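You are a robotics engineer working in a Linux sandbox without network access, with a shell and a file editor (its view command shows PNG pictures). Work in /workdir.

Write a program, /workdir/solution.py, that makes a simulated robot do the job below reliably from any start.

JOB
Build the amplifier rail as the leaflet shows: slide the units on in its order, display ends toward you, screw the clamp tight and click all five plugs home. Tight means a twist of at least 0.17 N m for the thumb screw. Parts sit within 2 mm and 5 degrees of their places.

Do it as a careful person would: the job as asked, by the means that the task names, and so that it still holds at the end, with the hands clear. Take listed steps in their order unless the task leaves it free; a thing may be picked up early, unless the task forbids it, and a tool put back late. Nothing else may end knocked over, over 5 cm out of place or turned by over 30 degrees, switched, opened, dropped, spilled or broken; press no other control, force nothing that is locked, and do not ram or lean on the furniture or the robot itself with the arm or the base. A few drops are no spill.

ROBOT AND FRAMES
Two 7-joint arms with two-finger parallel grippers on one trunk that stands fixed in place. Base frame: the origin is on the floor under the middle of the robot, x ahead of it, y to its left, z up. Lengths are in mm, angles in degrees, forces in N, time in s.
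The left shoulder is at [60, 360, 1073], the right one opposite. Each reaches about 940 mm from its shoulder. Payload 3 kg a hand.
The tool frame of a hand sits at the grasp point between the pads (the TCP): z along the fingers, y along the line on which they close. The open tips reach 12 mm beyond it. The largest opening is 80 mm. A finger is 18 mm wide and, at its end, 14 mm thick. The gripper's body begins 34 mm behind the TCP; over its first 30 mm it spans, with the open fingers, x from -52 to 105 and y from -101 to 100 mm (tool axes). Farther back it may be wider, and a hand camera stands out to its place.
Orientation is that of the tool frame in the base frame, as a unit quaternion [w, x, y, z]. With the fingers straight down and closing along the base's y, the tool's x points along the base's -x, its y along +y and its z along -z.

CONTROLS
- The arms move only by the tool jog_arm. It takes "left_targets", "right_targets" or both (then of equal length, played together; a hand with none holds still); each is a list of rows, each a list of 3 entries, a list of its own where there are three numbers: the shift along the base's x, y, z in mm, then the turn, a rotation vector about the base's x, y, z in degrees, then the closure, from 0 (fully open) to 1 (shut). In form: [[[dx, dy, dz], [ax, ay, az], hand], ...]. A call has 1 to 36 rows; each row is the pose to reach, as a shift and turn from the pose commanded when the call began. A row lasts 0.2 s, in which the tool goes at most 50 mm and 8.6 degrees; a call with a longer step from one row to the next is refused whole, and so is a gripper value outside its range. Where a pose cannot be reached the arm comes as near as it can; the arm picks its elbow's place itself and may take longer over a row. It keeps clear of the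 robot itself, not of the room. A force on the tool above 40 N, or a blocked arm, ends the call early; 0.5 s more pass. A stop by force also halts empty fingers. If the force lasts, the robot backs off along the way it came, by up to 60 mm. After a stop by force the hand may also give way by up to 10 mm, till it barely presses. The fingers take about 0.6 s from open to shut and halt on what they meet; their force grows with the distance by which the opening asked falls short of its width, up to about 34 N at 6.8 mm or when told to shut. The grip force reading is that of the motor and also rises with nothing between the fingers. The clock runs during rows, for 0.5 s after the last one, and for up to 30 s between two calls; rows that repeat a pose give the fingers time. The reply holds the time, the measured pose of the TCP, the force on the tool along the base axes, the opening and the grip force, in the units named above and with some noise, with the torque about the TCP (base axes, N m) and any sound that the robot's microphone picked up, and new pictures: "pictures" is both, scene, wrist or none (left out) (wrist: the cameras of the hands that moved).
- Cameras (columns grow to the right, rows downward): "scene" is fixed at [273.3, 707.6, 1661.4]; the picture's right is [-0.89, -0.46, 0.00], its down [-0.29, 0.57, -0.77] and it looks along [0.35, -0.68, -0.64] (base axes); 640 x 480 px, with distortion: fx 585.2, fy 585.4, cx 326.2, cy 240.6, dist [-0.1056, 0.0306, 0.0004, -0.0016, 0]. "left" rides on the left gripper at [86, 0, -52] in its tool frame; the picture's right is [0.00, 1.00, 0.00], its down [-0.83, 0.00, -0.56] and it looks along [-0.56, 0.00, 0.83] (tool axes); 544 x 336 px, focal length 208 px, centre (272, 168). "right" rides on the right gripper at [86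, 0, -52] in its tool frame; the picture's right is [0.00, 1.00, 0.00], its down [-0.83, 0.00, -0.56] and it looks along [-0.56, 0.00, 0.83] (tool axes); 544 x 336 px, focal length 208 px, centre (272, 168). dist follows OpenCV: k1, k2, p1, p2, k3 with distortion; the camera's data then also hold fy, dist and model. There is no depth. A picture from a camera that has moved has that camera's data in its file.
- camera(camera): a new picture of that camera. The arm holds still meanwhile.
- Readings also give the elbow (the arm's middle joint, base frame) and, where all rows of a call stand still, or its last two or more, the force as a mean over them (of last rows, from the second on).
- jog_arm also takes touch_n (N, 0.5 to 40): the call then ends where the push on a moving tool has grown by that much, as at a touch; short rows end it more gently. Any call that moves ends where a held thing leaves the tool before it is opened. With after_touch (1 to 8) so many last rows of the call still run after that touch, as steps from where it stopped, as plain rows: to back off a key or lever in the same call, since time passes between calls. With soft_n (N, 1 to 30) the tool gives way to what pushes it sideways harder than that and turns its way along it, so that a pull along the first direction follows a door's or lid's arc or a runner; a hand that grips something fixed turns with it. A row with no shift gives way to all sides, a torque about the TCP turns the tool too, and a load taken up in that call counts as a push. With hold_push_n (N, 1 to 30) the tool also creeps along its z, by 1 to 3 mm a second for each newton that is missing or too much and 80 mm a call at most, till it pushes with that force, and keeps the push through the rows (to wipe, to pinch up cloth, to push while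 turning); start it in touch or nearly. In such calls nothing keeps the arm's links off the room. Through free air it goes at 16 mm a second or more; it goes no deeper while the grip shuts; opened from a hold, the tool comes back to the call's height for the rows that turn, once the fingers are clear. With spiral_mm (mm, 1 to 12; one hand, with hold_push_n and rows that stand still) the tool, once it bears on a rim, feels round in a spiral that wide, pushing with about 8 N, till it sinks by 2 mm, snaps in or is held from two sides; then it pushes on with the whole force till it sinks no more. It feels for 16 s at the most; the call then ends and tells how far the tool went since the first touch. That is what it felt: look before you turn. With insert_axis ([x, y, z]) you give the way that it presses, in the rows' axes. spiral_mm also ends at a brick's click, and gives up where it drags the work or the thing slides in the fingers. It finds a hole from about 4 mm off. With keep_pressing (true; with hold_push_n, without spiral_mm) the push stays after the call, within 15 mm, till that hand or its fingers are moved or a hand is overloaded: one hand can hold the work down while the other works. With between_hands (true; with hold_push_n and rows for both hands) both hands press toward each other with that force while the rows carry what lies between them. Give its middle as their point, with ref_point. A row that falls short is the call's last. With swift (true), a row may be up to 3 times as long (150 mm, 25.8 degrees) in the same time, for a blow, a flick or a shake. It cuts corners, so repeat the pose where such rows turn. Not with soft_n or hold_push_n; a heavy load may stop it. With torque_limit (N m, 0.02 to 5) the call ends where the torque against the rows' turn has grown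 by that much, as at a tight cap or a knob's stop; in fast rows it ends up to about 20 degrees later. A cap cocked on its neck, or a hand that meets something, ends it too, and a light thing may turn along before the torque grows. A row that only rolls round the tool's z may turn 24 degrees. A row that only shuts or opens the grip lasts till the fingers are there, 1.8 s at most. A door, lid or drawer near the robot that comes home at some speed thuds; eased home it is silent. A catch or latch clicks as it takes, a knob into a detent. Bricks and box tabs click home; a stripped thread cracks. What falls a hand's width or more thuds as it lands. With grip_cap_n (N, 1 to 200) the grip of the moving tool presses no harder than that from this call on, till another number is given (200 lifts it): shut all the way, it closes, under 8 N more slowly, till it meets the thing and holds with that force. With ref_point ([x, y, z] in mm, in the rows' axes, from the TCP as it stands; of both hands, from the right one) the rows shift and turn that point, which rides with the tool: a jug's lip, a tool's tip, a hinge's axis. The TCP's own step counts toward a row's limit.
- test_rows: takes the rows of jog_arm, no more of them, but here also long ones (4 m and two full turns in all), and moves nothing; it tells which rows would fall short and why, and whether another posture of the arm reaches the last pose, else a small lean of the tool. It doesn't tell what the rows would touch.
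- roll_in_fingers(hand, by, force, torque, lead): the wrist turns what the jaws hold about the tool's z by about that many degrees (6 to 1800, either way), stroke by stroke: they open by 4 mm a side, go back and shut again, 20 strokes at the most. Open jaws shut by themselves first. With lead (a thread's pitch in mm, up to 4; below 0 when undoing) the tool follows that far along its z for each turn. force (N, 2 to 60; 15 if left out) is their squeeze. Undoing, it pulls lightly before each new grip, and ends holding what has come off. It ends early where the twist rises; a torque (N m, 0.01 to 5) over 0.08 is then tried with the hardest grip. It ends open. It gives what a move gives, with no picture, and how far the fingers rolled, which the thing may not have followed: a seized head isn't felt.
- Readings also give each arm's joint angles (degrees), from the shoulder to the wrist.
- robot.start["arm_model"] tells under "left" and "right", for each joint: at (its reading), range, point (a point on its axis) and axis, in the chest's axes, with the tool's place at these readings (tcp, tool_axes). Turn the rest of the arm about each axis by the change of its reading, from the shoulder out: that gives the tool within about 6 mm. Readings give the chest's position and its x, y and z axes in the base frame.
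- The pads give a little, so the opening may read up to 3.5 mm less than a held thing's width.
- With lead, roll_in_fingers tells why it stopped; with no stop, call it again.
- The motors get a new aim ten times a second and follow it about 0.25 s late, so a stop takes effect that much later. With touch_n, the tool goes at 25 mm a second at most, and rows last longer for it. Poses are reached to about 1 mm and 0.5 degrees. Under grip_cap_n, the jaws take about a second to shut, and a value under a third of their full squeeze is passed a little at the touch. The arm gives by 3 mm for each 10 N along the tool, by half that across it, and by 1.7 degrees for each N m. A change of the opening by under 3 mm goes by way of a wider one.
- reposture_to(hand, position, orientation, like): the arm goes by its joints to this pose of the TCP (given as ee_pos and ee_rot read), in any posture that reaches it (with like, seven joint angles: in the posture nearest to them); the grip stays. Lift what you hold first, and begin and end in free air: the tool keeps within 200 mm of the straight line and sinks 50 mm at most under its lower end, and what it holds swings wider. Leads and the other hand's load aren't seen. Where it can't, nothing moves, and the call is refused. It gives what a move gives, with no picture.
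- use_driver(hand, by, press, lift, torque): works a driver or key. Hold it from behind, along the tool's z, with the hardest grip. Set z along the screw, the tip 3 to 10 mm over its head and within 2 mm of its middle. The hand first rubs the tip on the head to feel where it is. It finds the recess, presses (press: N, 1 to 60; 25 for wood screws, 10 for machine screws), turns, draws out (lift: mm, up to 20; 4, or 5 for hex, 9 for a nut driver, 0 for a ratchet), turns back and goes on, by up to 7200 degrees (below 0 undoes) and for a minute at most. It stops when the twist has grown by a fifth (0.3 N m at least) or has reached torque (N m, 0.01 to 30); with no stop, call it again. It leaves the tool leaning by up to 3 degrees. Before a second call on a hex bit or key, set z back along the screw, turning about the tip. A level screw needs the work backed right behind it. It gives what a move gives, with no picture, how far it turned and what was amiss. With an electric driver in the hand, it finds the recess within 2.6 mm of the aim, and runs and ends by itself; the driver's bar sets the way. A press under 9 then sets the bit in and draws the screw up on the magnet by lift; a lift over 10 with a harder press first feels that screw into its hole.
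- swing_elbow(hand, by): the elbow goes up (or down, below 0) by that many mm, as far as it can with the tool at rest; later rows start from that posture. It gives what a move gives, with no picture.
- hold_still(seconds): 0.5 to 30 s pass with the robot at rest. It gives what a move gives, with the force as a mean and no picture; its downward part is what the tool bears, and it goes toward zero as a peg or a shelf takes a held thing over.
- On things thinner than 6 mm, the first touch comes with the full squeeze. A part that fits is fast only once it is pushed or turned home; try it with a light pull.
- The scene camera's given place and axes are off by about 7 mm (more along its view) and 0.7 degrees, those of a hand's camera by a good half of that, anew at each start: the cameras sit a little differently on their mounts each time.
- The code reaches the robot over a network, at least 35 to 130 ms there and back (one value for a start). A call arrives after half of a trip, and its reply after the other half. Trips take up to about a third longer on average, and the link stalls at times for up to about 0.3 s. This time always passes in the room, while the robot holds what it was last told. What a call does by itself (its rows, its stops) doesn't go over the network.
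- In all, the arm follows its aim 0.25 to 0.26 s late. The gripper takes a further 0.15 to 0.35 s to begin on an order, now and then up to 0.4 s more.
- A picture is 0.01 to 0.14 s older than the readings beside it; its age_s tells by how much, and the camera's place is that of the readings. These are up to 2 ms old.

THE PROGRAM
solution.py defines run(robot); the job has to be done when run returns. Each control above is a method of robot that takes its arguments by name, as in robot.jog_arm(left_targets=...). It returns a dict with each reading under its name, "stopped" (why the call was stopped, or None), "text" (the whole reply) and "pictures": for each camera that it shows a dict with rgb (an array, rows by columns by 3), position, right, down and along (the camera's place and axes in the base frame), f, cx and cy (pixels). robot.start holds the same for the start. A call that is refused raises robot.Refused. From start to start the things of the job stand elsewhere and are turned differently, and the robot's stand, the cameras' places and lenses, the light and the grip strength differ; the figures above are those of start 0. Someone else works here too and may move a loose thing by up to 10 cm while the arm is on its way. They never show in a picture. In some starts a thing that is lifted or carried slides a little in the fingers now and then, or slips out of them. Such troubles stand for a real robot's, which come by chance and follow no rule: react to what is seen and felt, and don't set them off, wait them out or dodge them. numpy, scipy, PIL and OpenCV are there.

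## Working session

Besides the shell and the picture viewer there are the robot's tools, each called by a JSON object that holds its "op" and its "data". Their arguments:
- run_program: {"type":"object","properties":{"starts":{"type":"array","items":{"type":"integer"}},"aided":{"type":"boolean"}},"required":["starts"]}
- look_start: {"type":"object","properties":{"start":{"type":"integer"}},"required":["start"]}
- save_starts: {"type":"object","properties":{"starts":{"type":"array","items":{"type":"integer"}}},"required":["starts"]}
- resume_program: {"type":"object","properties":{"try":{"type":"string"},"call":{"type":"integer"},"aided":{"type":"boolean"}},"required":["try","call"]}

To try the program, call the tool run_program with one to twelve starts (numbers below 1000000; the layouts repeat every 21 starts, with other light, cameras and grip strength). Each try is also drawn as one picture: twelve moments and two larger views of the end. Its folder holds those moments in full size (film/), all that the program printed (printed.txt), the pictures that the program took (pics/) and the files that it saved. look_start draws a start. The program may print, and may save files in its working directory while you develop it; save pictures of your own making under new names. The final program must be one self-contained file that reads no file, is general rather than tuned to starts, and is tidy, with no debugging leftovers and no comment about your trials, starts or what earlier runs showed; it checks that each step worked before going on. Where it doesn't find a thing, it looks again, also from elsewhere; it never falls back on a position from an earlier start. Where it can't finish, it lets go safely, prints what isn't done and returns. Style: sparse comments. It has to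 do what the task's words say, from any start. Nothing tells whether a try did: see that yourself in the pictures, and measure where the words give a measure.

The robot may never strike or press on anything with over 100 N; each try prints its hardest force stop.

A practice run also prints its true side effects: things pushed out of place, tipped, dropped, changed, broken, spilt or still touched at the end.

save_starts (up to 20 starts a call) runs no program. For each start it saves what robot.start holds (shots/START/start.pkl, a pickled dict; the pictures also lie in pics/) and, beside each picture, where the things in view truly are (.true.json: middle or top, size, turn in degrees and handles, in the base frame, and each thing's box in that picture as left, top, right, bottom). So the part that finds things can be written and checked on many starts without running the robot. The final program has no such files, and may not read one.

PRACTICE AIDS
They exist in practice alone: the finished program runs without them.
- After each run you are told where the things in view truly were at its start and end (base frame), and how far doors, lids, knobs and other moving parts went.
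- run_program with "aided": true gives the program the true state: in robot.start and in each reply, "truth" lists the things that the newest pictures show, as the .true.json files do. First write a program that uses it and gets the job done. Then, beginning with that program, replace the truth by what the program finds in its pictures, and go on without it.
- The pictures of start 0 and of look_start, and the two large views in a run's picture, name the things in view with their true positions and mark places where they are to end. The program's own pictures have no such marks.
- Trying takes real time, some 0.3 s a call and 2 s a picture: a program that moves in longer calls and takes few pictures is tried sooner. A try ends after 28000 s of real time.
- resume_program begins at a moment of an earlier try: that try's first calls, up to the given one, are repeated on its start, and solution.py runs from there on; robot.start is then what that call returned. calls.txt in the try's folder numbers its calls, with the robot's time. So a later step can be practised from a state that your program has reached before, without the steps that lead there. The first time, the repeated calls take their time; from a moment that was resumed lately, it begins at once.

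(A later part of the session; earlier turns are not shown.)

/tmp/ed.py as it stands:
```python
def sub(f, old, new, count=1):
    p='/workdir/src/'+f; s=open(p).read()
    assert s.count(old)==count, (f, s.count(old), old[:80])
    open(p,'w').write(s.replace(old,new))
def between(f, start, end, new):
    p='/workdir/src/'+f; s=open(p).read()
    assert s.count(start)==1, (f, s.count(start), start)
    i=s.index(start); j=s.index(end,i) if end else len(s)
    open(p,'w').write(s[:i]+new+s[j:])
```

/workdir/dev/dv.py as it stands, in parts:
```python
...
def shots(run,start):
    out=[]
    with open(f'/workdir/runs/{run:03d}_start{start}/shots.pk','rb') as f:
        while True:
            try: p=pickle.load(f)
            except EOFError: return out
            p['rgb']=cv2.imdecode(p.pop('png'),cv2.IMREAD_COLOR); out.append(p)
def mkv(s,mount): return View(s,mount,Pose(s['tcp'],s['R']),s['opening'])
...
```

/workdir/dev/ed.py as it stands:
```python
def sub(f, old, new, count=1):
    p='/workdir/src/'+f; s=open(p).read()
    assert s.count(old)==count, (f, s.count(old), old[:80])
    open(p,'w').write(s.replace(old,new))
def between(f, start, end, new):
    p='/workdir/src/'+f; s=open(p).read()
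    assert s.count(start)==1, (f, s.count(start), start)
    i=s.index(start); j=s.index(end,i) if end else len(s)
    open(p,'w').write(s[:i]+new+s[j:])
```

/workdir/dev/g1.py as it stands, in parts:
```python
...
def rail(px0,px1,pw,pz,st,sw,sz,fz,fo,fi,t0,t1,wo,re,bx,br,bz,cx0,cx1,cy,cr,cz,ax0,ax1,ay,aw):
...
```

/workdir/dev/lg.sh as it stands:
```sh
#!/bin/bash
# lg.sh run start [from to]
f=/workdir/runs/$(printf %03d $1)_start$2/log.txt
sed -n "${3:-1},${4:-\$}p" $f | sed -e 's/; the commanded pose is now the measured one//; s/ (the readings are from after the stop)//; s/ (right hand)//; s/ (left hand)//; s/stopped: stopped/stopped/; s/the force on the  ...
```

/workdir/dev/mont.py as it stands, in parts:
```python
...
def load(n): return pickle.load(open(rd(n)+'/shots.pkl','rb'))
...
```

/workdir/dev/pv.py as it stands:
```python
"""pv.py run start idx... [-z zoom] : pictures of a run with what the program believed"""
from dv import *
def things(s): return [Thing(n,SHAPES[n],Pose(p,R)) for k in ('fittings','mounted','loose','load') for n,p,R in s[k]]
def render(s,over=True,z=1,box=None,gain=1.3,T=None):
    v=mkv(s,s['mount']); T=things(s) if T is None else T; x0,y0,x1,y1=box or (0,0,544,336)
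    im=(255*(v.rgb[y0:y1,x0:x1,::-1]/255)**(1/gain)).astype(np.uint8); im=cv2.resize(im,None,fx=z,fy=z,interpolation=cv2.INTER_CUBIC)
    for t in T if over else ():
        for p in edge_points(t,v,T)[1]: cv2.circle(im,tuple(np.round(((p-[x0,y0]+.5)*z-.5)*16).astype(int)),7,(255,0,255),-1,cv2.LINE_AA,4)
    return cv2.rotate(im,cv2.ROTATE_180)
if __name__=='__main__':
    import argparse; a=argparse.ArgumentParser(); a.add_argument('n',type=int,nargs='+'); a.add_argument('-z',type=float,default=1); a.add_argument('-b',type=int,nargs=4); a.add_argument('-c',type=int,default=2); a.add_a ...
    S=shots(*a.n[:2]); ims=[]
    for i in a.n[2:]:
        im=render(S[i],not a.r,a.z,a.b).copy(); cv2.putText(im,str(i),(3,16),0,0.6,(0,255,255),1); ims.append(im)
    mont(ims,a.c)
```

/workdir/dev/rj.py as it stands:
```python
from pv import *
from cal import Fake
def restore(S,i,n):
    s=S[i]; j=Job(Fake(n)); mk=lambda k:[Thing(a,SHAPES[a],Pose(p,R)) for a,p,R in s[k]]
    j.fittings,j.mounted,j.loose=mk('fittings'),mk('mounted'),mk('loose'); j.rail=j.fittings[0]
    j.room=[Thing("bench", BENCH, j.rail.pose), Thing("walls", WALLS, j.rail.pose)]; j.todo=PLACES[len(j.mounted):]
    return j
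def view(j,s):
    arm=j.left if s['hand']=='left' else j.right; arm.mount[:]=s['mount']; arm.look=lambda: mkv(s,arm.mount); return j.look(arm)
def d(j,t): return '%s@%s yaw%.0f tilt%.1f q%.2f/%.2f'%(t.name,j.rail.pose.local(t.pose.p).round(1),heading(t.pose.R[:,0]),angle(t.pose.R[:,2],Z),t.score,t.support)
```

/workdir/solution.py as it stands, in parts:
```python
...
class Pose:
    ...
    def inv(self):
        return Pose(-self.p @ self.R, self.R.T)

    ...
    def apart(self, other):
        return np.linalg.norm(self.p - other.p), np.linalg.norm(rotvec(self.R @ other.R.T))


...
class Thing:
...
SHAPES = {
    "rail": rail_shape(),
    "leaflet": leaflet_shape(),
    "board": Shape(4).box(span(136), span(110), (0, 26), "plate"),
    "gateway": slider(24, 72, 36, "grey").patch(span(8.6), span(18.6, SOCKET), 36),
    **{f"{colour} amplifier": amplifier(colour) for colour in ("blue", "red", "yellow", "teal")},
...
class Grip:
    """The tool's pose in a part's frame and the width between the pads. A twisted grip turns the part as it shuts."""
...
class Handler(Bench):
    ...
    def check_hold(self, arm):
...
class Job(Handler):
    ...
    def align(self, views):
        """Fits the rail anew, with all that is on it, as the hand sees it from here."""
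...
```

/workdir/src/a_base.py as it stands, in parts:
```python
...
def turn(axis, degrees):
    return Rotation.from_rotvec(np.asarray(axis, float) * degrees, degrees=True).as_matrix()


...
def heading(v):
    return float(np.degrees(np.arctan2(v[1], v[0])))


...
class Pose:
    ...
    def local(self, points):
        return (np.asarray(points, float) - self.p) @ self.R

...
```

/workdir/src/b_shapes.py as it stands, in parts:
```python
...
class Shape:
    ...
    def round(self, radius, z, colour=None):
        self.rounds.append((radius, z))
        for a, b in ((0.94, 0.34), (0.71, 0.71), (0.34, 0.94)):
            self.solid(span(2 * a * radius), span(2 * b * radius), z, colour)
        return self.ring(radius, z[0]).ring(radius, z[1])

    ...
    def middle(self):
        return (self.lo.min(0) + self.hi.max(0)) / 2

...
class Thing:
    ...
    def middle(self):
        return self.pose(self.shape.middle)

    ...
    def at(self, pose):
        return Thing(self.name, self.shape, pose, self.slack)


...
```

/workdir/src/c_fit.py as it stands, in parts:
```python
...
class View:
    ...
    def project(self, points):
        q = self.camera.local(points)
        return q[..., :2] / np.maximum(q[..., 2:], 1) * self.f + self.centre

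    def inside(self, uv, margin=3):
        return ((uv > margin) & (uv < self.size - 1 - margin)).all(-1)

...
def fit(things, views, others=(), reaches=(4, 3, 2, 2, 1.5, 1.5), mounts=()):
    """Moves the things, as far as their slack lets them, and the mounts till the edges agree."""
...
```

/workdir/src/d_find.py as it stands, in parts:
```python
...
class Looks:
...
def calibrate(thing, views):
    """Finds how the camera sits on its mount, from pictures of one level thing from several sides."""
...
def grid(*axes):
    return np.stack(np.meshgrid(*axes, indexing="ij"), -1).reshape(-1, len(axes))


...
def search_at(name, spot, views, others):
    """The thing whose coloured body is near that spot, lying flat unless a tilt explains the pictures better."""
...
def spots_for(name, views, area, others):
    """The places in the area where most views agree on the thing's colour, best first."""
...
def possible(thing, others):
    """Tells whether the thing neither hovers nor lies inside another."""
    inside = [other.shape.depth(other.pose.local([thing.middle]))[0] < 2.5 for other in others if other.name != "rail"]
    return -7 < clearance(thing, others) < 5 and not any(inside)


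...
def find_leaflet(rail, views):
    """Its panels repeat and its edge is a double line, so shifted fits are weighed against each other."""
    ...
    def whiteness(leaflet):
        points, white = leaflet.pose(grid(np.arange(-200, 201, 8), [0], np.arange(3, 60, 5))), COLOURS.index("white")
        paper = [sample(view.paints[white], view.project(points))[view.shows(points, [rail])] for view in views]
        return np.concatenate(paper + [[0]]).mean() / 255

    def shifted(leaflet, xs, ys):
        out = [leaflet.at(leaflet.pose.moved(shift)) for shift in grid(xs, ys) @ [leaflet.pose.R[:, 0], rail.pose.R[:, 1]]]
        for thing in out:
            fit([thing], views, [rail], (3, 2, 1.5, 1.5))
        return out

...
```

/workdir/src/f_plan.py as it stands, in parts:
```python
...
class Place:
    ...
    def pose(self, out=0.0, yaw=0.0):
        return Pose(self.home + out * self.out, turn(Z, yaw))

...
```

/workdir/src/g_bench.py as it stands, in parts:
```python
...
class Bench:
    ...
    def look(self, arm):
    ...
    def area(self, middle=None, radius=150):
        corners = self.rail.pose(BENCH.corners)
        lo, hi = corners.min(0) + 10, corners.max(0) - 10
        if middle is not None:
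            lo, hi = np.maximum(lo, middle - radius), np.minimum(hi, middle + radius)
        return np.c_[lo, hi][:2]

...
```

```bash
cd /workdir/dev && export OMP_NUM_THREADS=1 OPENBLAS_NUM_THREADS=1 && cat > t25.py <<'E'
from rj import *
S=shots(28,42)
print([(i,s['name'],s['hand'][0]) for i,s in enumerate(S[:18])])
j=restore(S,15,42); j.fittings=j.fittings[:1]
mr=S[10]['mount']; 
print(S[9]['mount'],S[10]['mount'],S[15]['mount'],S[16]['mount'], j.rail.pose.p, heading(j.rail.pose.R[:,0]))
views=[]
for s in S[:16]:
    arm=j.left if s['hand']=='left' else j.right; arm.look=lambda: mkv(s,arm.mount); views.append(j.look(arm))
j.right.mount[:]=S[9]['mount']
fit([j.rail], views[:10], reaches=(3, 2, 2, 1.5, 1.5, 1, 1), mounts=[j.right.mount])
more=views[10:]
with_rail = [view for view in more if view.inside(view.project(j.rail.middle))]
print(len(with_rail),calibrate(j.rail.at(j.rail.pose), with_rail), j.left.mount, j.right.mount)
L=find_leaflet(j.rail,views); print(d(j,L))
sp=spots_for('board',views,j.area(),[j.rail,L]); print([j.rail.pose.local(p).round() for p in sp[:5]])
for p in sp[:4]:
    b=search_at('board',p,views,[j.rail,L]); print(b and d(j,b), b and possible(b,[j.rail,L]))
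E
python t25.py
```

```text
[(0, 'survey', 'r'), (1, 'survey', 'r'), (2, 'survey', 'r'), (3, 'survey', 'r'), (4, 'survey', 'r'), (5, 'survey', 'r'), (6, 'survey', 'r'), (7, 'survey', 'r'), (8, 'survey', 'r'), (9, 'survey', 'r'), (10, 'survey', 'l'), (11, 'survey', 'l'), (12, 'survey', 'l'), (13, 'survey', 'l'), (14, 'survey', 'l'), (15, 'survey', 'l'), (16, 'survey', 'r'), (17, 'survey', 'r')]
[-0.21385176  0.63685367  0.77019382 -0.25425873  0.01984557 -0.55220248] [0. 0. 0. 0. 0. 0.] [0. 0. 0. 0. 0. 0.] [0. 0. 0. 0. 0. 0.] [725.5470617  -36.86673465 739.99937418] -90.06461020290989
5 1.4821495604653248 [ 1.52452085  0.38030752  0.06141141 -0.01874829 -0.11369473 -0.02975827] [ 0.17449482  2.50448525 -0.05600056  0.13499607 -0.07103657 -0.3560931 ]
leaflet@[ 75.7 121.8  -0. ] yaw-90 tilt30.0 q0.00/0.41
[array([-143.,  -11.,   33.]), array([465., -42.,  33.]), array([ 418., -146.,   33.]), array([345., 174.,  15.])]
board@[-139.1  -10.4   -0. ] yaw90 tilt0.0 q0.76/0.70 True
board@[497.9 -52.7   0. ] yaw3 tilt0.0 q0.10/0.10 True
board@[ 432.5 -196.4    0. ] yaw-53 tilt0.0 q0.12/0.13 True
board@[310.1 202.3   0. ] yaw27 tilt0.0 q0.11/0.15 True
```

```bash
cd /workdir/dev && export OMP_NUM_THREADS=1 OPENBLAS_NUM_THREADS=1 && cat > t25.py <<'E'
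from rj import *
S=shots(28,42)
j=restore(S,9,42); rail=j.rail
views=[]
def see(s):
    arm=j.left if s['hand']=='left' else j.right; arm.look=lambda: mkv(s,arm.mount); return j.look(arm)
j.rail=None; j.fittings=[]; views=[see(s) for s in S[:3]]; j.rail=rail; j.fittings=[rail]
j.right.mount[:]=S[9]['mount']; views+=[see(s) for s in S[3:10]]
fit([j.rail], views[:10], reaches=(3, 2, 2, 1.5, 1.5, 1, 1), mounts=[j.right.mount])
more=[see(s) for s in S[10:16]]; views+=more
with_rail = [view for view in more if view.inside(view.project(j.rail.middle))]
print(len(with_rail),calibrate(j.rail.at(j.rail.pose), with_rail), j.left.mount, j.right.mount, j.rail.pose.p)
L=find_leaflet(j.rail,views); print(d(j,L))
sp=spots_for('board',views,j.area(),[j.rail,L]); print([j.rail.pose.local(p).round() for p in sp[:5]])
for p in sp[:4]:
    b=search_at('board',p,views,[j.rail,L]); print(b and d(j,b), b and possible(b,[j.rail,L]))
E
python t25.py
```

```text
5 1.4827950892683823 [ 1.53892046  0.37542555  0.07687645 -0.02016771 -0.1168961  -0.03057338] [ 0.16788357  2.50712971 -0.05919662  0.1358539  -0.06958318 -0.35675339] [725.5470617  -36.86673465 739.99937418]
leaflet@[ 76.6 134.9  -0. ] yaw-86 tilt30.0 q0.00/0.24
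[array([-143.,  -11.,   33.]), array([465., -42.,  33.]), array([345., 178.,   6.]), array([ 418., -146.,   33.])]
board@[-139.1  -10.4   -0. ] yaw90 tilt0.0 q0.76/0.70 True
board@[497.7 -52.8   0. ] yaw3 tilt0.0 q0.10/0.10 True
board@[326.4 216.6   0. ] yaw-172 tilt0.0 q0.12/0.15 True
board@[ 375.7 -108.9    0. ] yaw-168 tilt0.0 q0.11/0.12 True
```

```bash
cd /workdir/dev && export OMP_NUM_THREADS=1 OPENBLAS_NUM_THREADS=1 && grep -h "leaflet@" ../runs/02[5-8]_*/log.txt | sort | uniq | cut -c1-90 | awk '{$1=$1};1' | head -40; cat >> t25.py <<'E'
import time
rail=j.rail
for dy in (-20,-10,0,10):
  for a in (-6,-3,0,3):
    t=L.at(Pose(L.pose.p+dy*rail.pose.R[:,1],turn(Z,a)@L.pose.R)); t0=time.time(); fit([t],views,[rail],(3,2,1.5,1.5)); print(dy,a,d(j,t),round(time.time()-t0,2))
E
python t25.py | tail -16
```

```text
leaflet@[ 21.5 216.9 123.6] yaw-97 tilt30 q0.00/0.43
leaflet@[ 21.5 217.5 123.7] yaw-97 tilt30 q0.00/0.43
leaflet@[ 21.7 216.2 123.7] yaw-97 tilt30 q0.00/0.43
leaflet@[ 21.9 216.4 123.7] yaw-97 tilt30 q0.00/0.43
leaflet@[ 22.4 216.6 123.7] yaw-97 tilt30 q0.00/0.43
leaflet@[ 38.6 216.2 123.7] yaw-91 tilt30 q0.00/0.50
leaflet@[ 38.8 216.3 123.7] yaw-91 tilt30 q0.00/0.50
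leaflet@[ 39.9 204.6 123.6] yaw-89 tilt30 q0.00/0.44
leaflet@[ 73.2 207.6 123.6] yaw-90 tilt30 q0.00/0.42
leaflet@[ 73.7 207.6 123.6] yaw-90 tilt30 q0.00/0.46
leaflet@[ 74. 229.1 123.6] yaw-92 tilt30 q0.00/0.44
leaflet@[ 82.5 212.5 123.7] yaw-88 tilt30 q0.00/0.42
leaflet@[ 83.2 224.5 123.7] yaw-92 tilt30 q0.00/0.49
leaflet@[ 83.8 213.5 123.7] yaw-88 tilt30 q0.00/0.42
leaflet@[ 83.8 213.8 123.7] yaw-88 tilt30 q0.00/0.42
leaflet@[ 84.1 211.3 123.7] yaw-88 tilt30 q0.00/0.42
leaflet@[ 86.2 212.3 123.7] yaw-88 tilt30 q0.00/0.42
leaflet@[ 86.2 213. 123.7] yaw-88 tilt30 q0.00/0.42
leaflet@[ 86.2 213.6 123.7] yaw-88 tilt30 q0.00/0.42
leaflet@[ 86.2 213.8 123.7] yaw-88 tilt30 q0.00/0.42
leaflet@[ 86.3 213.1 123.7] yaw-88 tilt30 q0.00/0.42
leaflet@[ 86.3 213.2 123.7] yaw-88 tilt30 q0.00/0.42
leaflet@[ 86.3 213.7 123.7] yaw-88 tilt30 q0.00/0.42
leaflet@[ 86.4 212.6 123.7] yaw-88 tilt30 q0.00/0.42
leaflet@[ 86.5 212.5 123.7] yaw-88 tilt30 q0.00/0.42
leaflet@[ 86.5 213.6 123.7] yaw-88 tilt30 q0.00/0.42
leaflet@[ 86.6 212.5 123.7] yaw-88 tilt30 q0.00/0.42
leaflet@[102.8 235.6 123.7] yaw-91 tilt30 q0.00/0.46
leaflet@[103.1 235.7 123.7] yaw-91 tilt30 q0.00/0.46
leaflet@[103.9 235.3 123.7] yaw-91 tilt30 q0.00/0.46
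leaflet@[104.1 224.9 123.7] yaw-88 tilt30 q0.00/0.31
leaflet@[104.6 225. 123.7] yaw-88 tilt30 q0.00/0.31
leaflet@[107.7 216.7 123.7] yaw-87 tilt30 q0.00/0.30
leaflet@[107.8 217. 123.7] yaw-87 tilt30 q0.00/0.30
leaflet@[108. 217.1 123.7] yaw-87 tilt30 q0.00/0.30
leaflet@[108.1 217.7 123.7] yaw-87 tilt30 q0.00/0.30
leaflet@[108.6 216.9 123.7] yaw-87 tilt30 q0.00/0.30
leaflet@[109.2 216.8 123.7] yaw-87 tilt30 q0.00/0.30
leaflet@[110.1 282.4 49.1] yaw-92 tilt30 q0.00/0.40
leaflet@[111.5 249.9 90.9] yaw-92 tilt30 q0.00/0.40
-20 -6 leaflet@[ 74.5 116.3  -0. ] yaw-92 tilt30.0 q0.00/0.21 0.21
-20 -3 leaflet@[ 76. 118.  -0.] yaw-89 tilt30.0 q0.00/0.22 0.15
-20 0 leaflet@[ 76.7 115.9  -0. ] yaw-86 tilt30.0 q0.00/0.19 0.14
-20 3 leaflet@[ 77.  115.6  -0. ] yaw-83 tilt30.0 q0.00/0.18 0.16
-10 -6 leaflet@[ 75.6 125.1  -0. ] yaw-92 tilt30.0 q0.00/0.25 0.2
-10 -3 leaflet@[ 76.1 124.9  -0. ] yaw-89 tilt30.0 q0.00/0.27 0.19
-10 0 leaflet@[ 76.6 125.7  -0. ] yaw-87 tilt30.0 q0.00/0.23 0.18
-10 3 leaflet@[ 76.7 125.3  -0. ] yaw-83 tilt30.0 q0.00/0.19 0.18
0 -6 leaflet@[ 75.9 133.7  -0. ] yaw-91 tilt30.0 q0.00/0.30 0.18
0 -3 leaflet@[ 77.5 134.5  -0. ] yaw-89 tilt30.0 q0.00/0.29 0.18
0 0 leaflet@[ 76.5 134.7  -0. ] yaw-86 tilt30.0 q0.00/0.24 0.18
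0 3 leaflet@[ 77.  135.1  -0. ] yaw-83 tilt30.0 q0.00/0.20 0.18
10 -6 leaflet@[ 76.3 143.5  -0. ] yaw-92 tilt30.0 q0.00/0.21 0.17
10 -3 leaflet@[ 75.5 145.8  -0. ] yaw-88 tilt30.0 q0.00/0.18 0.17
10 0 leaflet@[ 77.1 144.3  -0. ] yaw-86 tilt30.0 q0.00/0.19 0.17
10 3 leaflet@[ 76.8 145.4  -0. ] yaw-83 tilt30.0 q0.00/0.20 0.2
```

```bash
cd /workdir/dev && export OMP_NUM_THREADS=1 OPENBLAS_NUM_THREADS=1 && cat > /tmp/e2.py <<'E'
from ed import *
between('d_find.py','    def shifted(leaflet, xs, ys):','    middles = rail.pose(grid(np.arange(-100','''    def shifted(leaflet, xs, ys, yaws):
        out, pose = [], leaflet.pose
        for x, y, yaw in grid(xs, ys, yaws):
            out.append(leaflet.at(Pose(pose(x * X) + y * rail.pose.R[:, 1], turn(Z, yaw) @ pose.R)))
            fit(out[-1:], views, [rail], (3, 2, 1.5, 1.5))
        return out

''')
between('d_find.py','    best = max(shifted(best, 100.5','\n\nALIKE =','''    for _ in range(2):
        best = max(shifted(best, 100.5 * np.arange(-2, 3), [0], [0]), key=lambda thing: thing.support + whiteness(thing))
        for shifts in (([0], range(-12, 13, 4), (-2, 0, 2)), (range(-20, 21, 5), [0], [0]), ([0], (-8, 0, 8), (-1, 0, 1))):
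            best = max(shifted(best, *shifts), key=lambda thing: thing.support)
    return best
''')
E
PYTHONPATH=. python /tmp/e2.py && cd .. && ./build.sh dev/hook.py && cd dev && cat dv.py | head -30 && cat > t26.py <<'E'
from rj import *
import time,sys,re
def surveyed(run,st):
    S=shots(run,st); n=next(i for i,s in enumerate(S) if s['hand']=='left'); m=n
    while m<len(S) and S[m]['hand']=='left': m+=1
    j=restore(S,n-1,st); rail=j.rail; j.fittings=[rail]
    def see(s):
        arm=j.left if s['hand']=='left' else j.right; arm.look=lambda: mkv(s,arm.mount); return j.look(arm)
    j.right.mount[:]=S[n-1]['mount']; views=[see(s) for s in S[:n]]
    fit([j.rail], views, reaches=(3, 2, 2, 1.5, 1.5, 1, 1), mounts=[j.right.mount])
    more=[see(s) for s in S[n:m]]; views+=more
    calibrate(j.rail.at(j.rail.pose), [view for view in more if view.inside(view.project(j.rail.middle))])
    return j,views
if __name__=='__main__':
  for a in sys.argv[1:]:
    run,st=map(int,a.split(':')); j,views=surveyed(run,st); t0=time.time()
    L=find_leaflet(j.rail,views); print(a,st%21,L.middle.round(1),round(heading(L.pose.R[:,0]),1),round(L.support,2),round(time.time()-t0),flush=True)
E
(python t26.py 28:42 28:32 28:35 28:37 28:39 28:54 27:28 > /tmp/o1 &  python t26.py 27:48 27:50 27:23 27:30 26:22 26:31 26:27 26:29 > /tmp/o2; wait); cat /tmp/o1 /tmp/o2
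```

```text
2015 solution.py
import glob,pickle,sys,json
sys.path.insert(0,'/workdir')
from mont import mont,load,rd
import truthlib
for f in sorted(glob.glob('/workdir/src/[a-z]_*.py')): exec(compile(open(f).read(),f,'exec'))
RAIL,BOARD=SHAPES['rail'],SHAPES['board']
def mkview(s,mount):
    tool=Pose(s['tcp'],s['R']); w=s['hands'][s['hand']][2] if 'hands' in s else 80
    return View(s,mount,tool,w)
def draw(view,things,others=(),z=4,pad=14,gain=1.3,box=None):
    U=[edge_points(t,view,list(others)+list(things)) for t in things]
    uv=np.vstack([u[1] for u in U])
    if not len(uv): return np.zeros((10,10,3),np.uint8)
    lo=np.maximum(uv.min(0)-pad,0).astype(int); hi=np.minimum(uv.max(0)+pad,view.size).astype(int)
    if box is not None: lo,hi=np.array(box[:2]),np.array(box[2:])
    im=(255*(view.rgb[lo[1]:hi[1],lo[0]:hi[0],::-1]/255)**(1/gain)).astype(np.uint8)
    im=cv2.resize(im,None,fx=z,fy=z,interpolation=cv2.INTER_CUBIC)
    for p in uv: cv2.circle(im,tuple(np.round(((p-lo+.5)*z-.5)*16).astype(int)),10,(255,0,255),-1,cv2.LINE_AA,4)
    return cv2.rotate(im,cv2.ROTATE_180)
def shapefit(make,par,items,fixed=(),reaches=(3,2,1.5,1.5,1,1),others=()):
    """items: list of (thing,views); alternate pose fit and parameter fit"""
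    keys=[k for k in par if k not in fixed]
    for reach in reaches:
        sh=make(**par)
        for t,vs in items: t.shape=sh; fit([t],vs,others,reaches=(reach,))
        alt=[make(**{**par,k:par[k]+1e-4}) for k in keys]
        Js,Os,Ws=[],[],[]
        for n,(t,vs) in enumerate(items):
            for v in vs:
                P,uv,nr=edge_points(t,v,others)
28:42 0 [ 933.1 -112.3  863.6] -89.7 0.41 22
28:32 11 [ 948.3 -317.3  863.6] -90.6 0.46 19
28:35 14 [ 983.8 -169.   863.6] -88.8 0.47 20
28:37 16 [ 950.  -170.7  863.6] -92.4 0.49 23
28:39 18 [ 979.3 -127.   863.6] -88.7 0.44 23
28:54 12 [ 954.6 -161.7  863.6] -91.7 0.45 21
27:28 7 [ 933.9 -168.6  863.6] -92.1 0.4 15
27:48 6 [ 939.7 -146.7  863.7] -90.9 0.45 21
27:50 8 [ 989.  -121.6  863.7] -87.6 0.48 20
27:23 2 [992.5 -57.9 863.6] -96.6 0.44 20
27:30 9 [ 937.  -259.8  863.6] -86.6 0.47 25
26:22 1 [940.9 -76.4 863.6] -90.8 0.48 23
26:31 10 [ 948.6 -186.6  863.6] -91.7 0.49 21
26:27 6 [ 940.3 -144.2  863.6] -90.9 0.42 28
26:29 8 [ 987.4 -120.8  863.7] -87.6 0.49 14
```

```bash
cd /workdir/dev && export OMP_NUM_THREADS=1 OPENBLAS_NUM_THREADS=1 && python -m pyflakes ../solution.py 2>&1 | head; cat > t27.py <<'E'
from rj import *
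for st in (42,32,35,37,39,54):
    S=shots(28,st); i=len(S)-1; s=S[i]; j=restore(S,i,st); arm=j.left if s['hand']=='left' else j.right
    arm.mount[:]=s['mount']; arm.look=lambda: mkv(s,arm.mount); arm.pose=arm.aim=Pose(s['tcp'],s['R']); n,p,R=s['load'][0]
    arm.load=Thing(n,SHAPES[n],Pose(p,R)); arm.hold=Grip(arm.load.pose.inv()*arm.pose,s['opening']+1); arm.opening=s['opening']; arm.closure=1
    h0=arm.hold.pose; v=j.check_hold(arm); print(st,n,arm.hold.pose.apart(h0),arm.load.support); j.align([v])
E
python t27.py
```

```text
python3.13: No module named pyflakes
42 red amplifier (np.float64(0.3550064636723581), np.float64(3.2874350895967797)) 0.6101571805180058
32 white plug (np.float64(1.0933510366098893), np.float64(0.7761021850147707)) 0.632353032740908
35 screw (np.float64(0.7118055714663337), np.float64(0.831772756144511)) 0.5901792354249532
37 blue amplifier (np.float64(0.4478302414216539), np.float64(0.7862003627947807)) 0.7483642818258454
39 blue amplifier (np.float64(0.6594035958123973), np.float64(0.2778410142260807)) 0.5776710379953043
54 green plug (np.float64(1.5866135156678483), np.float64(2.2187355265156343)) 0.6498818407005794
```

{"op": "run_program", "data": {"starts": [53,56,58,60,63,75]}}

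```text
start 53: the program ran to its end; ended at 2704 s after 1229 calls; force stops 0; side effects: none; picture: runs/029_start53/film.png
truly, at the start (base frame, mm): gateway unit middle [583.0, -355.0, 758.0], turned 85.0 degrees; rail amplifier middle [563.0, -263.0, 759.0], turned 127.0 degrees; rail amplifier middle [674.0, -577.0, 759.0], turned -96.0 degrees; rail amplifier middle [672.0, -491.0, 759.0], turned 51.0 degrees; rail amplifier middle [784.0, -552.0, 759.0], turned 82.0 degrees; end unit middle [726.0, -375.0, 758.0], turned 9.0 degrees; end clamp middle [560.0, -464.0, 750.0], turned -122.0 degrees; terminal plug middle [755.0, 136.0, 752.0], turned 130.0 degrees; amplifier plug middle [701.0, -44.0, 752.0], turned 38.0 degrees; amplifier plug middle [609.0, -11.0, 752.0], turned 107.0 degrees; amplifier plug middle [684.0, -166.0, 758.0], turned 127.0 degrees; amplifier plug middle [622.0, -165.0, 752.0], turned -173.0 degrees; thumb screw middle [587.0, -74.0, 748.0], turned 31.0 degrees
truly, at the end (base frame, mm): gateway unit middle [725.0, -150.0, 773.0], turned -90.0 degrees; rail amplifier middle [725.0, -168.0, 774.0], turned -90.0 degrees; rail amplifier middle [725.0, -180.0, 774.0], turned -90.0 degrees; rail amplifier middle [725.0, -192.0, 774.0], turned -90.0 degrees; rail amplifier middle [725.0, -204.0, 774.0], turned -90.0 degrees; end unit middle [725.0, -216.0, 773.0], turned -90.0 degrees; end clamp middle [725.0, -231.0, 765.0], turned 90.0 degrees; terminal plug middle [755.0, 136.0, 752.0], turned 130.0 degrees; amplifier plug middle [712.0, -49.0, 752.0], turned 51.0 degrees; amplifier plug middle [749.0, -192.0, 795.0], turned -90.0 degrees; amplifier plug middle [749.0, -180.0, 795.0], turned -90.0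 degrees; amplifier plug middle [749.0, -204.0, 795.0], turned -90.0 degrees; thumb screw middle [725.0, -231.0, 782.0], turned -73.0 degrees; amplifier rail leaflet middle [964.0, -318.0, 873.0], turned -90.0 degrees; blue work shorts middle [673.0, 565.0, 743.0]
Trying again: the gateway is not where it was
Trying again: the white plug is not between the fingers
Trying again: stopped in row 8 (right hand): the held thing left the tool; the commanded pose is now the measured one
Trying again: the white plug cannot be gripped where it lies
Trying again: the white plug cannot be gripped where it lies
Trying again: the white plug cannot be gripped where it lies
Trying again: the white plug cannot be gripped where it lies
Trying again: the white plug cannot be gripped where it lies
Trying again: the white plug cannot be gripped where it lies
Trying again: the white plug cannot be gripped where it lies
Trying again: the white plug cannot be gripped where it lies
Trying again: the white plug cannot be gripped where it lies
Trying again: no white plug was found
Trying again: the white plug cannot be gripped where it lies
Trying again: the white plug cannot be gripped where it lies
Gave up: the white plug cannot be gripped where it lies
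Not done: white plug in the blue amplifier, green plug in the gateway
sim 2704 s, real 3506 s, cpu 637 s, 409 pics

start 56: the program ran to its end; ended at 1857 s after 889 calls; force stops 0; side effects: none; picture: runs/029_start56/film.png
truly, at the start (base frame, mm): gateway unit middle [632.0, -238.0, 758.0], turned 128.0 degrees; rail amplifier middle [800.0, -362.0, 759.0], turned 110.0 degrees; rail amplifier middle [702.0, -80.0, 759.0], turned -148.0 degrees; rail amplifier middle [655.0, -461.0, 759.0], turned 137.0 degrees; rail amplifier middle [672.0, -376.0, 759.0], turned -87.0 degrees; end unit middle [776.0, -478.0, 758.0], turned 142.0 degrees; end clamp middle [766.0, -294.0, 750.0], turned 25.0 degrees; terminal plug middle [748.0, 187.0, 746.0], turned 26.0 degrees; amplifier plug middle [735.0, 10.0, 752.0], turned -128.0 degrees; amplifier plug middle [643.0, -23.0, 752.0], turned -54.0 degrees; amplifier plug middle [602.0, 185.0, 752.0], turned -68.0 degrees; amplifier plug middle [835.0, -232.0, 752.0], turned -62.0 degrees; thumb screw middle [741.0, -174.0, 754.0], turned -151.0 degrees; plug board middle [661.0, 118.0, 753.0], turned -82.0 degrees
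truly, at the end (base frame, mm): gateway unit middle [775.0, -50.0, 773.0], turned -90.0 degrees; rail amplifier middle [775.0, -68.0, 774.0], turned -90.0 degrees; rail amplifier middle [775.0, -80.0, 774.0], turned -90.0 degrees; rail amplifier middle [775.0, -92.0, 774.0], turned -90.0 degrees; rail amplifier middle [775.0, -104.0, 774.0], turned -90.0 degrees; end unit middle [775.0, -116.0, 773.0], turned -90.0 degrees; end clamp middle [775.0, -131.0, 765.0], turned -90.0 degrees; terminal plug middle [798.0, -50.0, 795.0], turned -89.0 degrees; amplifier plug middle [797.0, -104.0, 795.0], turned -90.0 degrees; amplifier plug middle [798.0, -80.0, 795.0], turned 91.0 degrees; amplifier plug middle [798.0, -68.0, 795.0], turned -90.0 degrees; amplifier plug middle [798.0, -92.0, 795.0], turned 90.0 degrees; thumb screw middle [775.0, -131.0, 782.0], turned -6.0 degrees; amplifier rail leaflet middle [1000.0, -168.0, 873.0], turned -89.0 degrees
Trying again: stopped in row 2 (right hand): the held thing left the tool; the commanded pose is now the measured one
Trying again: stopped in row 4 (right hand): the held thing left the tool; the commanded pose is now the measured one
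Trying again: the gateway sticks on the rail
Trying again: stopped in row 3 (right hand): the held thing left the tool; the commanded pose is now the measured one
Trying again: the end unit is not between the fingers
Trying again: the end unit is not between the fingers
Trying again: the end unit is not between the fingers
Trying again: stopped in row 1 (right hand): the held thing left the tool; the commanded pose is now the measured one
Trying again: the arm fell short
Trying again: the white plug has slid in the fingers
Trying again: the green plug may lie the other way round
The rail is built.
sim 1857 s, real 2384 s, cpu 243 s, 136 pics

start 58: the program ran to its end; ended at 1363 s after 598 calls; force stops 0; side effects: none; picture: runs/029_start58/film.png
truly, at the start (base frame, mm): gateway unit middle [776.0, -452.0, 758.0], turned -66.0 degrees; rail amplifier middle [651.0, -280.0, 759.0], turned 160.0 degrees; rail amplifier middle [574.0, -419.0, 759.0], turned -115.0 degrees; rail amplifier middle [625.0, -535.0, 759.0], turned 24.0 degrees; rail amplifier middle [592.0, -83.0, 759.0], turned -118.0 degrees; end unit middle [869.0, -512.0, 758.0], turned -165.0 degrees; end clamp middle [636.0, -203.0, 750.0], turned -89.0 degrees; terminal plug middle [649.0, 175.0, 752.0], turned 41.0 degrees; amplifier plug middle [635.0, -23.0, 752.0], turned -118.0 degrees; amplifier plug middle [840.0, 97.0, 752.0], turned -25.0 degrees; amplifier plug middle [588.0, -145.0, 752.0], turned 26.0 degrees; amplifier plug middle [864.0, 31.0, 745.0], turned 47.0 degrees; thumb screw middle [762.0, -341.0, 748.0], turned -52.0 degrees; plug board middle [751.0, 61.0, 753.0], turned -90.0 degrees
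truly, at the end (base frame, mm): gateway unit middle [725.0, -100.0, 773.0], turned -90.0 degrees; rail amplifier middle [725.0, -118.0, 774.0], turned -90.0 degrees; rail amplifier middle [725.0, -130.0, 774.0], turned -90.0 degrees; rail amplifier middle [725.0, -142.0, 774.0], turned -90.0 degrees; rail amplifier middle [725.0, -154.0, 774.0], turned -90.0 degrees; end unit middle [725.0, -167.0, 773.0], turned -89.0 degrees; end clamp middle [725.0, -182.0, 765.0], turned 91.0 degrees; terminal plug middle [649.0, 175.0, 752.0], turned 41.0 degrees; amplifier plug middle [748.0, -154.0, 795.0], turned -90.0 degrees; amplifier plug middle [749.0, -130.0, 795.0], turned 90.0 degrees; amplifier plug middle [749.0, -142.0, 795.0], turned 90.0 degrees; amplifier plug middle [871.0, 38.0, 745.0], turned 70.0 degrees; thumb screw middle [725.0, -181.0, 782.0], turned 107.0 degrees; blue work shorts middle [673.0, 615.0, 743.0]; amplifier rail leaflet middle [967.0, -172.0, 873.0], turned -93.0 degrees
Trying again: the gateway is not where it was
Trying again: the clamp may lie the other way round
Trying again: the white plug cannot be gripped where it lies
Trying again: the white plug cannot be gripped where it lies
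Trying again: the white plug cannot be gripped where it lies
Trying again: the white plug cannot be gripped where it lies
Trying again: the white plug cannot be gripped where it lies
Trying again: the white plug cannot be gripped where it lies
Trying again: the white plug is not between the fingers
Trying again: the white plug cannot be gripped where it lies
Trying again: the white plug cannot be gripped where it lies
Trying again: the white plug cannot be gripped where it lies
Trying again: the white plug cannot be gripped where it lies
Trying again: the white plug cannot be gripped where it lies
Gave up: the white plug cannot be gripped where it lies
Not done: white plug in the blue amplifier, green plug in the gateway
sim 1363 s, real 1850 s, cpu 292 s, 132 pics

start 60: the program ran to its end; ended at 1172 s after 549 calls; force stops 0; side effects: none; picture: runs/029_start60/film.png
truly, at the start (base frame, mm): gateway unit middle [715.0, -371.0, 758.0], turned 98.0 degrees; rail amplifier middle [842.0, -132.0, 759.0], turned 7.0 degrees; rail amplifier middle [639.0, -202.0, 759.0], turned -162.0 degrees; rail amplifier middle [701.0, -533.0, 759.0], turned -117.0 degrees; rail amplifier middle [652.0, -277.0, 759.0], turned -98.0 degrees; end unit middle [848.0, -388.0, 758.0], turned -93.0 degrees; end clamp middle [648.0, -460.0, 750.0], turned -79.0 degrees; terminal plug middle [687.0, -39.0, 752.0], turned 139.0 degrees; amplifier plug middle [867.0, 15.0, 752.0], turned 160.0 degrees; amplifier plug middle [755.0, -31.0, 745.0], turned 58.0 degrees; amplifier plug middle [689.0, -190.0, 752.0], turned -57.0 degrees; amplifier plug middle [671.0, 12.0, 752.0], turned 75.0 degrees; thumb screw middle [857.0, 85.0, 748.0], turned -26.0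 degrees; plug board middle [765.0, 52.0, 753.0], turned -90.0 degrees
truly, at the end (base frame, mm): gateway unit middle [775.0, -100.0, 773.0], turned -90.0 degrees; rail amplifier middle [775.0, -118.0, 774.0], turned -90.0 degrees; rail amplifier middle [775.0, -130.0, 774.0], turned -90.0 degrees; rail amplifier middle [775.0, -142.0, 774.0], turned -90.0 degrees; rail amplifier middle [775.0, -155.0, 774.0], turned -90.0 degrees; end unit middle [775.0, -167.0, 773.0], turned -90.0 degrees; end clamp middle [775.0, -182.0, 765.0], turned -90.0 degrees; terminal plug middle [799.0, -100.0, 795.0], turned -90.0 degrees; amplifier plug middle [798.0, -155.0, 795.0], turned -91.0 degrees; amplifier plug middle [798.0, -130.0, 795.0], turned 90.0 degrees; amplifier plug middle [799.0, -118.0, 795.0], turned 89.0 degrees; amplifier plug middle [799.0, -142.0, 795.0], turned 91.0 degrees; thumb screw middle [775.0, -181.0, 782.0], turned -12.0 degrees; amplifier rail leaflet middle [995.0, -128.0, 873.0], turned -89.0 degrees
Trying again: the screw is not where it was
The rail is built.
sim 1172 s, real 1573 s, cpu 168 s, 82 pics

start 63: the program ran to its end; ended at 1548 s after 752 calls; force stops 0; side effects: none; picture: runs/029_start63/film.png
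truly, at the start (base frame, mm): gateway unit middle [698.0, -513.0, 758.0], turned 56.0 degrees; rail amplifier middle [574.0, -448.0, 759.0], turned 37.0 degrees; rail amplifier middle [801.0, -195.0, 759.0], turned 39.0 degrees; rail amplifier middle [677.0, -297.0, 759.0], turned -104.0 degrees; rail amplifier middle [665.0, -382.0, 759.0], turned -168.0 degrees; end unit middle [908.0, -392.0, 758.0], turned -25.0 degrees; end clamp middle [757.0, -328.0, 750.0], turned -36.0 degrees; terminal plug middle [808.0, -8.0, 752.0], turned -25.0 degrees; amplifier plug middle [802.0, 110.0, 752.0], turned 46.0 degrees; amplifier plug middle [625.0, -51.0, 745.0], turned 47.0 degrees; amplifier plug middle [771.0, 4.0, 752.0], turned 133.0 degrees; amplifier plug middle [809.0, 178.0, 752.0], turned -121.0 degrees; thumb screw middle [594.0, 122.0, 748.0], turned -175.0 degrees; blue work shorts middle [673.0, 665.0, 743.0]
truly, at the end (base frame, mm): gateway unit middle [725.0, -50.0, 773.0], turned -90.0 degrees; rail amplifier middle [725.0, -68.0, 774.0], turned -90.0 degrees; rail amplifier middle [725.0, -80.0, 774.0], turned -90.0 degrees; rail amplifier middle [725.0, -92.0, 774.0], turned -90.0 degrees; rail amplifier middle [725.0, -104.0, 774.0], turned -90.0 degrees; end unit middle [725.0, -116.0, 773.0], turned -90.0 degrees; end clamp middle [725.0, -131.0, 765.0], turned -90.0 degrees; terminal plug middle [748.0, -50.0, 795.0], turned -90.0 degrees; amplifier plug middle [748.0, -80.0, 795.0], turned 90.0 degrees; amplifier plug middle [748.0, -104.0, 795.0], turned 90.0 degrees; amplifier plug middle [748.0, -92.0, 795.0], turned 90.0 degrees; amplifier plug middle [749.0, -68.0, 795.0], turned 90.0 degrees; thumb screw middle [725.0, -131.0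, 782.0], turned 137.0 degrees; amplifier rail leaflet middle [948.0, -112.0, 873.0], turned -90.0 degrees; blue work shorts middle [673.0, 665.0, 743.0]
Trying again: the white plug may lie the other way round
Trying again: the white plug may lie the other way round
Trying again: the white plug in the blue amplifier is not in its place
Trying again: the white plug cannot be gripped where it lies
Trying again: the white plug may lie the other way round
The rail is built.
sim 1548 s, real 2098 s, cpu 212 s, 123 pics

start 75: the program ran to its end; ended at 2998 s after 1390 calls; force stops 0; side effects: none; picture: runs/029_start75/film.png
truly, at the start (base frame, mm): gateway unit middle [577.0, -93.0, 758.0], turned 3.0 degrees; rail amplifier middle [699.0, -413.0, 759.0], turned 85.0 degrees; rail amplifier middle [868.0, -442.0, 759.0], turned -3.0 degrees; rail amplifier middle [722.0, -543.0, 759.0], turned -77.0 degrees; rail amplifier middle [633.0, -301.0, 759.0], turned 58.0 degrees; end unit middle [609.0, -522.0, 758.0], turned 84.0 degrees; end clamp middle [613.0, -173.0, 750.0], turned -121.0 degrees; terminal plug middle [814.0, -54.0, 752.0], turned -48.0 degrees; amplifier plug middle [752.0, 149.0, 752.0], turned 113.0 degrees; amplifier plug middle [560.0, -234.0, 752.0], turned -12.0 degrees; amplifier plug middle [623.0, -239.0, 752.0], turned 48.0 degrees; amplifier plug middle [632.0, 25.0, 752.0], turned 88.0 degrees; thumb screw middle [626.0, 195.0, 748.0], turned -84.0 degrees; plug board middle [715.0, 52.0, 753.0], turned -90.0 degrees
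truly, at the end (base frame, mm): gateway unit middle [725.0, -100.0, 773.0], turned -90.0 degrees; rail amplifier middle [725.0, -118.0, 774.0], turned -90.0 degrees; rail amplifier middle [725.0, -130.0, 774.0], turned -90.0 degrees; rail amplifier middle [725.0, -142.0, 774.0], turned -90.0 degrees; rail amplifier middle [725.0, -154.0, 774.0], turned -90.0 degrees; end unit middle [725.0, -166.0, 773.0], turned -90.0 degrees; end clamp middle [725.0, -181.0, 765.0], turned -90.0 degrees; terminal plug middle [571.0, 342.0, 756.0], turned -169.0 degrees; amplifier plug middle [749.0, -118.0, 795.0], turned -90.0 degrees; amplifier plug middle [749.0, -142.0, 795.0], turned 91.0 degrees; amplifier plug middle [749.0, -154.0, 795.0], turned 90.0 degrees; amplifier plug middle [749.0, -130.0, 795.0], turned 90.0 degrees; thumb screw middle [725.0, -181.0, 782.0], turned 104.0 degrees; blue work shorts middle [673.0, 615.0, 742.0]; amplifier rail leaflet middle [970.0, -162.0, 873.0], turned -92.0 degrees
Trying again: stopped in row 2 (right hand): the held thing left the tool; the commanded pose is now the measured one
Trying again: stopped in row 4 (right hand): the held thing left the tool; the commanded pose is now the measured one
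Trying again: no green plug was found
Trying again: no green plug was found
Trying again: the green plug is not where it was
Trying again: the green plug cannot be gripped where it lies
Trying again: the green plug cannot be gripped where it lies
Trying again: no green plug was found
Trying again: the green plug is not where it was
Trying again: the green plug is not between the fingers
Trying again: no green plug was found
Trying again: the green plug is not where it was
Trying again: the green plug is not between the fingers
Trying again: the green plug cannot be gripped where it lies
Gave up: the green plug cannot be gripped where it lies
Not done: green plug in the gateway
sim 2998 s, real 3842 s, cpu 587 s, 464 pics
```

```bash
cd /workdir; W=170 dev/lg.sh 29 53 | grep -n -v -E "pic [0-9]+|tuck|= None elbow" | grep -n -E "plug|!!" | cut -d: -f2- | head -90
```

```text
16: green plug@[-274. 30. 12.] yaw-51 tilt0 q0.74/0.59
17: white plug@[-94.2 -24.2 12.] yaw-143 tilt0 q0.61/0.67
18: white plug@[-127. -116.1 12.] yaw106 tilt0 q0.67/0.70
19: white plug@[28. -41. 18.] yaw128 tilt0 q0.71/0.62
20: white plug@[27. -103.1 12.] yaw-172 tilt0 q0.60/0.58 missing [] mounts [-1.41 0.2 0.67 -0.08 -0.34 -0.05] [-0.87 -0.91 -1.5 -0.31 0.49 -0.02] 71s
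22: 66 plan_shift white plug@[28. -41. 18.] yaw128 tilt0 q0.71/0.62 3
24: 66 hover right white plug@[28. -41. 18.] yaw128 tilt0 q0.71/0.62 grip[-0. 4. 19.] z[-0. 0. -1.] w10 3
26: 106 seen white plug@[28.2 -40.8 18.] yaw126 tilt0 q0.48/0.64
27: 106 = [white plug@[28.2 -40.8 18.] yaw126 tilt0 q0.48/0.64, view] 1s
28: 106 grasp right white plug@[28.2 -40.8 18.] yaw126 tilt0 q0.71/0.62 grip[-0. 4. 19.] z[-0. 0. -1.] w10
32: 124 = view white plug@[-210. -135.5 39.1] yaw180 tilt1 q0.71/0.60 grip[-0.3 3.7 19.9] z[-0. 0.02 -1.] w10 w 9.6 1s
37: 143 !! the gateway is not where it was
38: 143 !! the gateway is not where it was
58: green plug@[-274. 30. 12.] yaw-51 tilt0 q0.74/0.59
59: white plug@[-94.2 -24.2 12.] yaw-143 tilt0 q0.61/0.67
60: white plug@[-127. -116.1 12.] yaw106 tilt0 q0.67/0.70
61: white plug@[27. -103.1 12.] yaw-172 tilt0 q0.60/0.58
62: white plug@[-210.8 -134.3 12.] yaw180 tilt0 q0.00/0.00
298: 856 plug_in white plug in the teal amplifier
299: 856 hover right white plug@[26.8 -102.6 12.] yaw-172 tilt0 q0.60/0.58 grip[-5. 0. 23.3] z[0. 0. -1.] w18 3
301: 862 seen white plug@[26.9 -102.5 12.] yaw-173 tilt0 q0.59/0.55
302: 862 = [white plug@[26.9 -102.5 12.] yaw-173 tilt0 q0.59/0.55, view] 1s
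303: 862 grasp right white plug@[26.9 -102.5 12.] yaw-173 tilt0 q0.60/0.58 grip[-5. 0. 23.3] z[0. 0. -1.] w18
306: 880 = view white plug@[67.3 22.4 85.] yaw-90 tilt1 q0.60/0.65 grip[-6. 0.2 23.1] z[0.01 -0. -1.] w18 w 17.4 1s
308: 880 over_hole white plug in the teal amplifier 0
310: 884 = view white plug@[67.1 23.9 68.5] yaw-90 tilt0 q0.60/0.62 grip[-6. 0.2 23.1] z[0.01 -0. -1.] w18 w 17.4 1s
315: 900 confirm white plug in the teal amplifier
318: 900 seen_in white plug in the teal amplifier [view]
319: 900 = white plug@[66.6 23.6 55.4] yaw-90 tilt1 q0.52/0.58 0s
321: 900 plug_in white plug in the yellow amplifier
322: 900 plan_shift white plug@[-94.4 -24. 12.] yaw-143 tilt0 q0.61/0.67 3
323: 900 plan_shift white plug@[-94.4 -24. 12.] yaw-143 tilt0 q0.61/0.67 1.5
324: 900 plan_shift white plug@[-94.4 -24. 12.] yaw-143 tilt0 q0.61/0.67 0.5
325: 900 plan_shift white plug@[-94.4 -24. 12.] yaw-143 tilt0 q0.61/0.67 1.5
327: 900 hover right white plug@[-94.4 -24. 12.] yaw-143 tilt0 q0.61/0.67 grip[12. 0. 19.] z[0. -0. -1.] w18 twist-15 1.5
329: 924 seen white plug@[-93.8 -24.1 12.] yaw-142 tilt0 q0.28/0.61
330: 924 = [white plug@[-93.8 -24.1 12.] yaw-142 tilt0 q0.28/0.61, view] 1s
331: 924 grasp right white plug@[-93.8 -24.1 12.] yaw-142 tilt0 q0.61/0.67 grip[12. 0. 19.] z[0. -0. -1.] w18 twist-15
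332: 933 !! the white plug is not between the fingers
333: 933 !! the white plug is not between the fingers
334: 933 recover the white plug is not between the fingers
346: green plug@[-274.3 30.1 12.] yaw-51 tilt0 q0.74/0.59
347: white plug@[-127.2 -115.9 12.] yaw106 tilt0 q0.67/0.70
348: white plug@[-211. -134.2 12.] yaw180 tilt0 q0.00/0.00 missing ['white plug'] mounts [-1.41 0.2 0.67 -0.08 -0.34 -0.05] [-0.87 -0.91 -1.5 -0.31 0.49 -0.02] 8s
349: 946 look_for white plug
369: green plug@[-274.3 30.1 12.] yaw-51 tilt0 q0.74/0.59
370: white plug@[-127.2 -115.9 12.] yaw106 tilt0 q0.67/0.70
371: white plug@[-211. -134.2 12.] yaw180 tilt0 q0.00/0.00
372: white plug@[378.7 242.9 9.] yaw-178 tilt90 q0.37/0.35 missing [] mounts [-1.41 0.2 0.67 -0.08 -0.34 -0.05] [-0.87 -0.91 -1.5 -0.31 0.49 -0.02] 10s
373: 1003 plug_in white plug in the yellow amplifier
374: 1003 hover right white plug@[-127.2 -115.9 12.] yaw106 tilt0 q0.67/0.70 grip[-5. 0. 23.3] z[0. 0. -1.] w18 3
376: 1024 seen white plug@[-126.7 -115.6 12.] yaw107 tilt0 q0.67/0.59
377: 1024 = [white plug@[-126.7 -115.6 12.] yaw107 tilt0 q0.67/0.59, view] 1s
378: 1024 grasp right white plug@[-126.7 -115.6 12.] yaw107 tilt0 q0.67/0.70 grip[-5. 0. 23.3] z[0. 0. -1.] w18
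381: 1038 !! stopped in row 8: the held thing left the tool
394: green plug@[-274.3 30.1 12.] yaw-51 tilt0 q0.74/0.59
395: white plug@[-211. -134.2 12.] yaw180 tilt0 q0.00/0.00
396: white plug@[378.7 242.9 9.] yaw-178 tilt90 q0.37/0.35
397: white plug@[-115. -106.5 12.] yaw120 tilt0 q0.66/0.65 missing [] mounts [-1.41 0.2 0.67 -0.08 -0.34 -0.05] [-0.87 -0.91 -1.5 -0.31 0.49 -0.02] 3s
398: 1050 plug_in white plug in the yellow amplifier
399: 1050 hover right white plug@[-115. -106.5 12.] yaw120 tilt0 q0.66/0.65 grip[-5. 0. 23.3] z[0. 0. -1.] w18 3
401: 1064 seen white plug@[-114.7 -106.4 12.] yaw120 tilt0 q0.65/0.54
402: 1064 = [white plug@[-114.7 -106.4 12.] yaw120 tilt0 q0.65/0.54, view] 1s
403: 1064 grasp right white plug@[-114.7 -106.4 12.] yaw120 tilt0 q0.66/0.65 grip[-5. 0. 23.3] z[0. 0. -1.] w18
406: 1083 = view white plug@[53.3 22.3 84.5] yaw-90 tilt1 q0.66/0.57 grip[-5.3 0.2 23.6] z[0.02 -0. -1.] w18 w 17.5 1s
408: 1083 over_hole white plug in the yellow amplifier 0
410: 1087 = view white plug@[56.1 23.3 68.5] yaw-90 tilt1 q0.66/0.54 grip[-5.3 0.2 23.7] z[-0. -0. -1.] w18 w 17.5 1s
415: 1104 confirm white plug in the yellow amplifier
418: 1104 seen_in white plug in the yellow amplifier [view]
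419: 1104 = white plug@[54.5 23.5 55.5] yaw-90 tilt1 q0.23/0.61 0s
421: 1104 plug_in white plug in the red amplifier
422: 1104 hover right white plug@[-210.7 -134.2 12.] yaw180 tilt0 q0.00/0.00 grip[-5. 0. 23.3] z[0. 0. -1.] w18 3
424: 1111 seen white plug@[-209.4 -133.1 12.] yaw180 tilt0 q0.52/0.50
425: 1111 = [white plug@[-209.4 -133.1 12.] yaw180 tilt0 q0.52/0.50, view] 1s
426: 1111 grasp right white plug@[-209.4 -133.1 12.] yaw180 tilt0 q0.00/0.00 grip[-5. 0. 23.3] z[0. 0. -1.] w18
429: 1128 = view white plug@[43.3 23.4 82.6] yaw-90 tilt1 q0.00/0.50 grip[-4.7 0.2 25.7] z[-0.01 -0. -1.] w18 w 17.2 1s
431: 1128 over_hole white plug in the red amplifier 0
433: 1132 = view white plug@[43.5 22.8 67.6] yaw-90 tilt1 q0.00/0.53 grip[-4.7 0.2 25.5] z[0.01 -0. -1.] w18 w 17.2 1s
438: 1148 confirm white plug in the red amplifier
441: 1148 seen_in white plug in the red amplifier [view]
442: 1148 = white plug@[42.4 23.3 55.5] yaw-90 tilt0 q0.31/0.67 0s
444: 1148 plug_in white plug in the blue amplifier
445: 1148 plan_shift white plug@[378.7 243.2 9.] yaw-178 tilt90 q0.37/0.35 3
446: 1148 plan_shift white plug@[378.7 243.2 9.] yaw-178 tilt90 q0.37/0.35 1.5
447: 1148 plan_shift white plug@[378.7 243.2 9.] yaw-178 tilt90 q0.37/0.35 0.5
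448: 1148 plan_shift white plug@[378.7 243.2 9.] yaw-178 tilt90 q0.37/0.35 1.5
449: 1148 plan_shift white plug@[378.7 243.2 9.] yaw-178 tilt90 q0.37/0.35 0.5
450: 1148 blockers white plug@[378.7 243.2 9.] yaw-178 tilt90 q0.37/0.35
452: 1148 !! the white plug cannot be gripped where it lies
453: 1148 recover the white plug cannot be gripped where it lies
```

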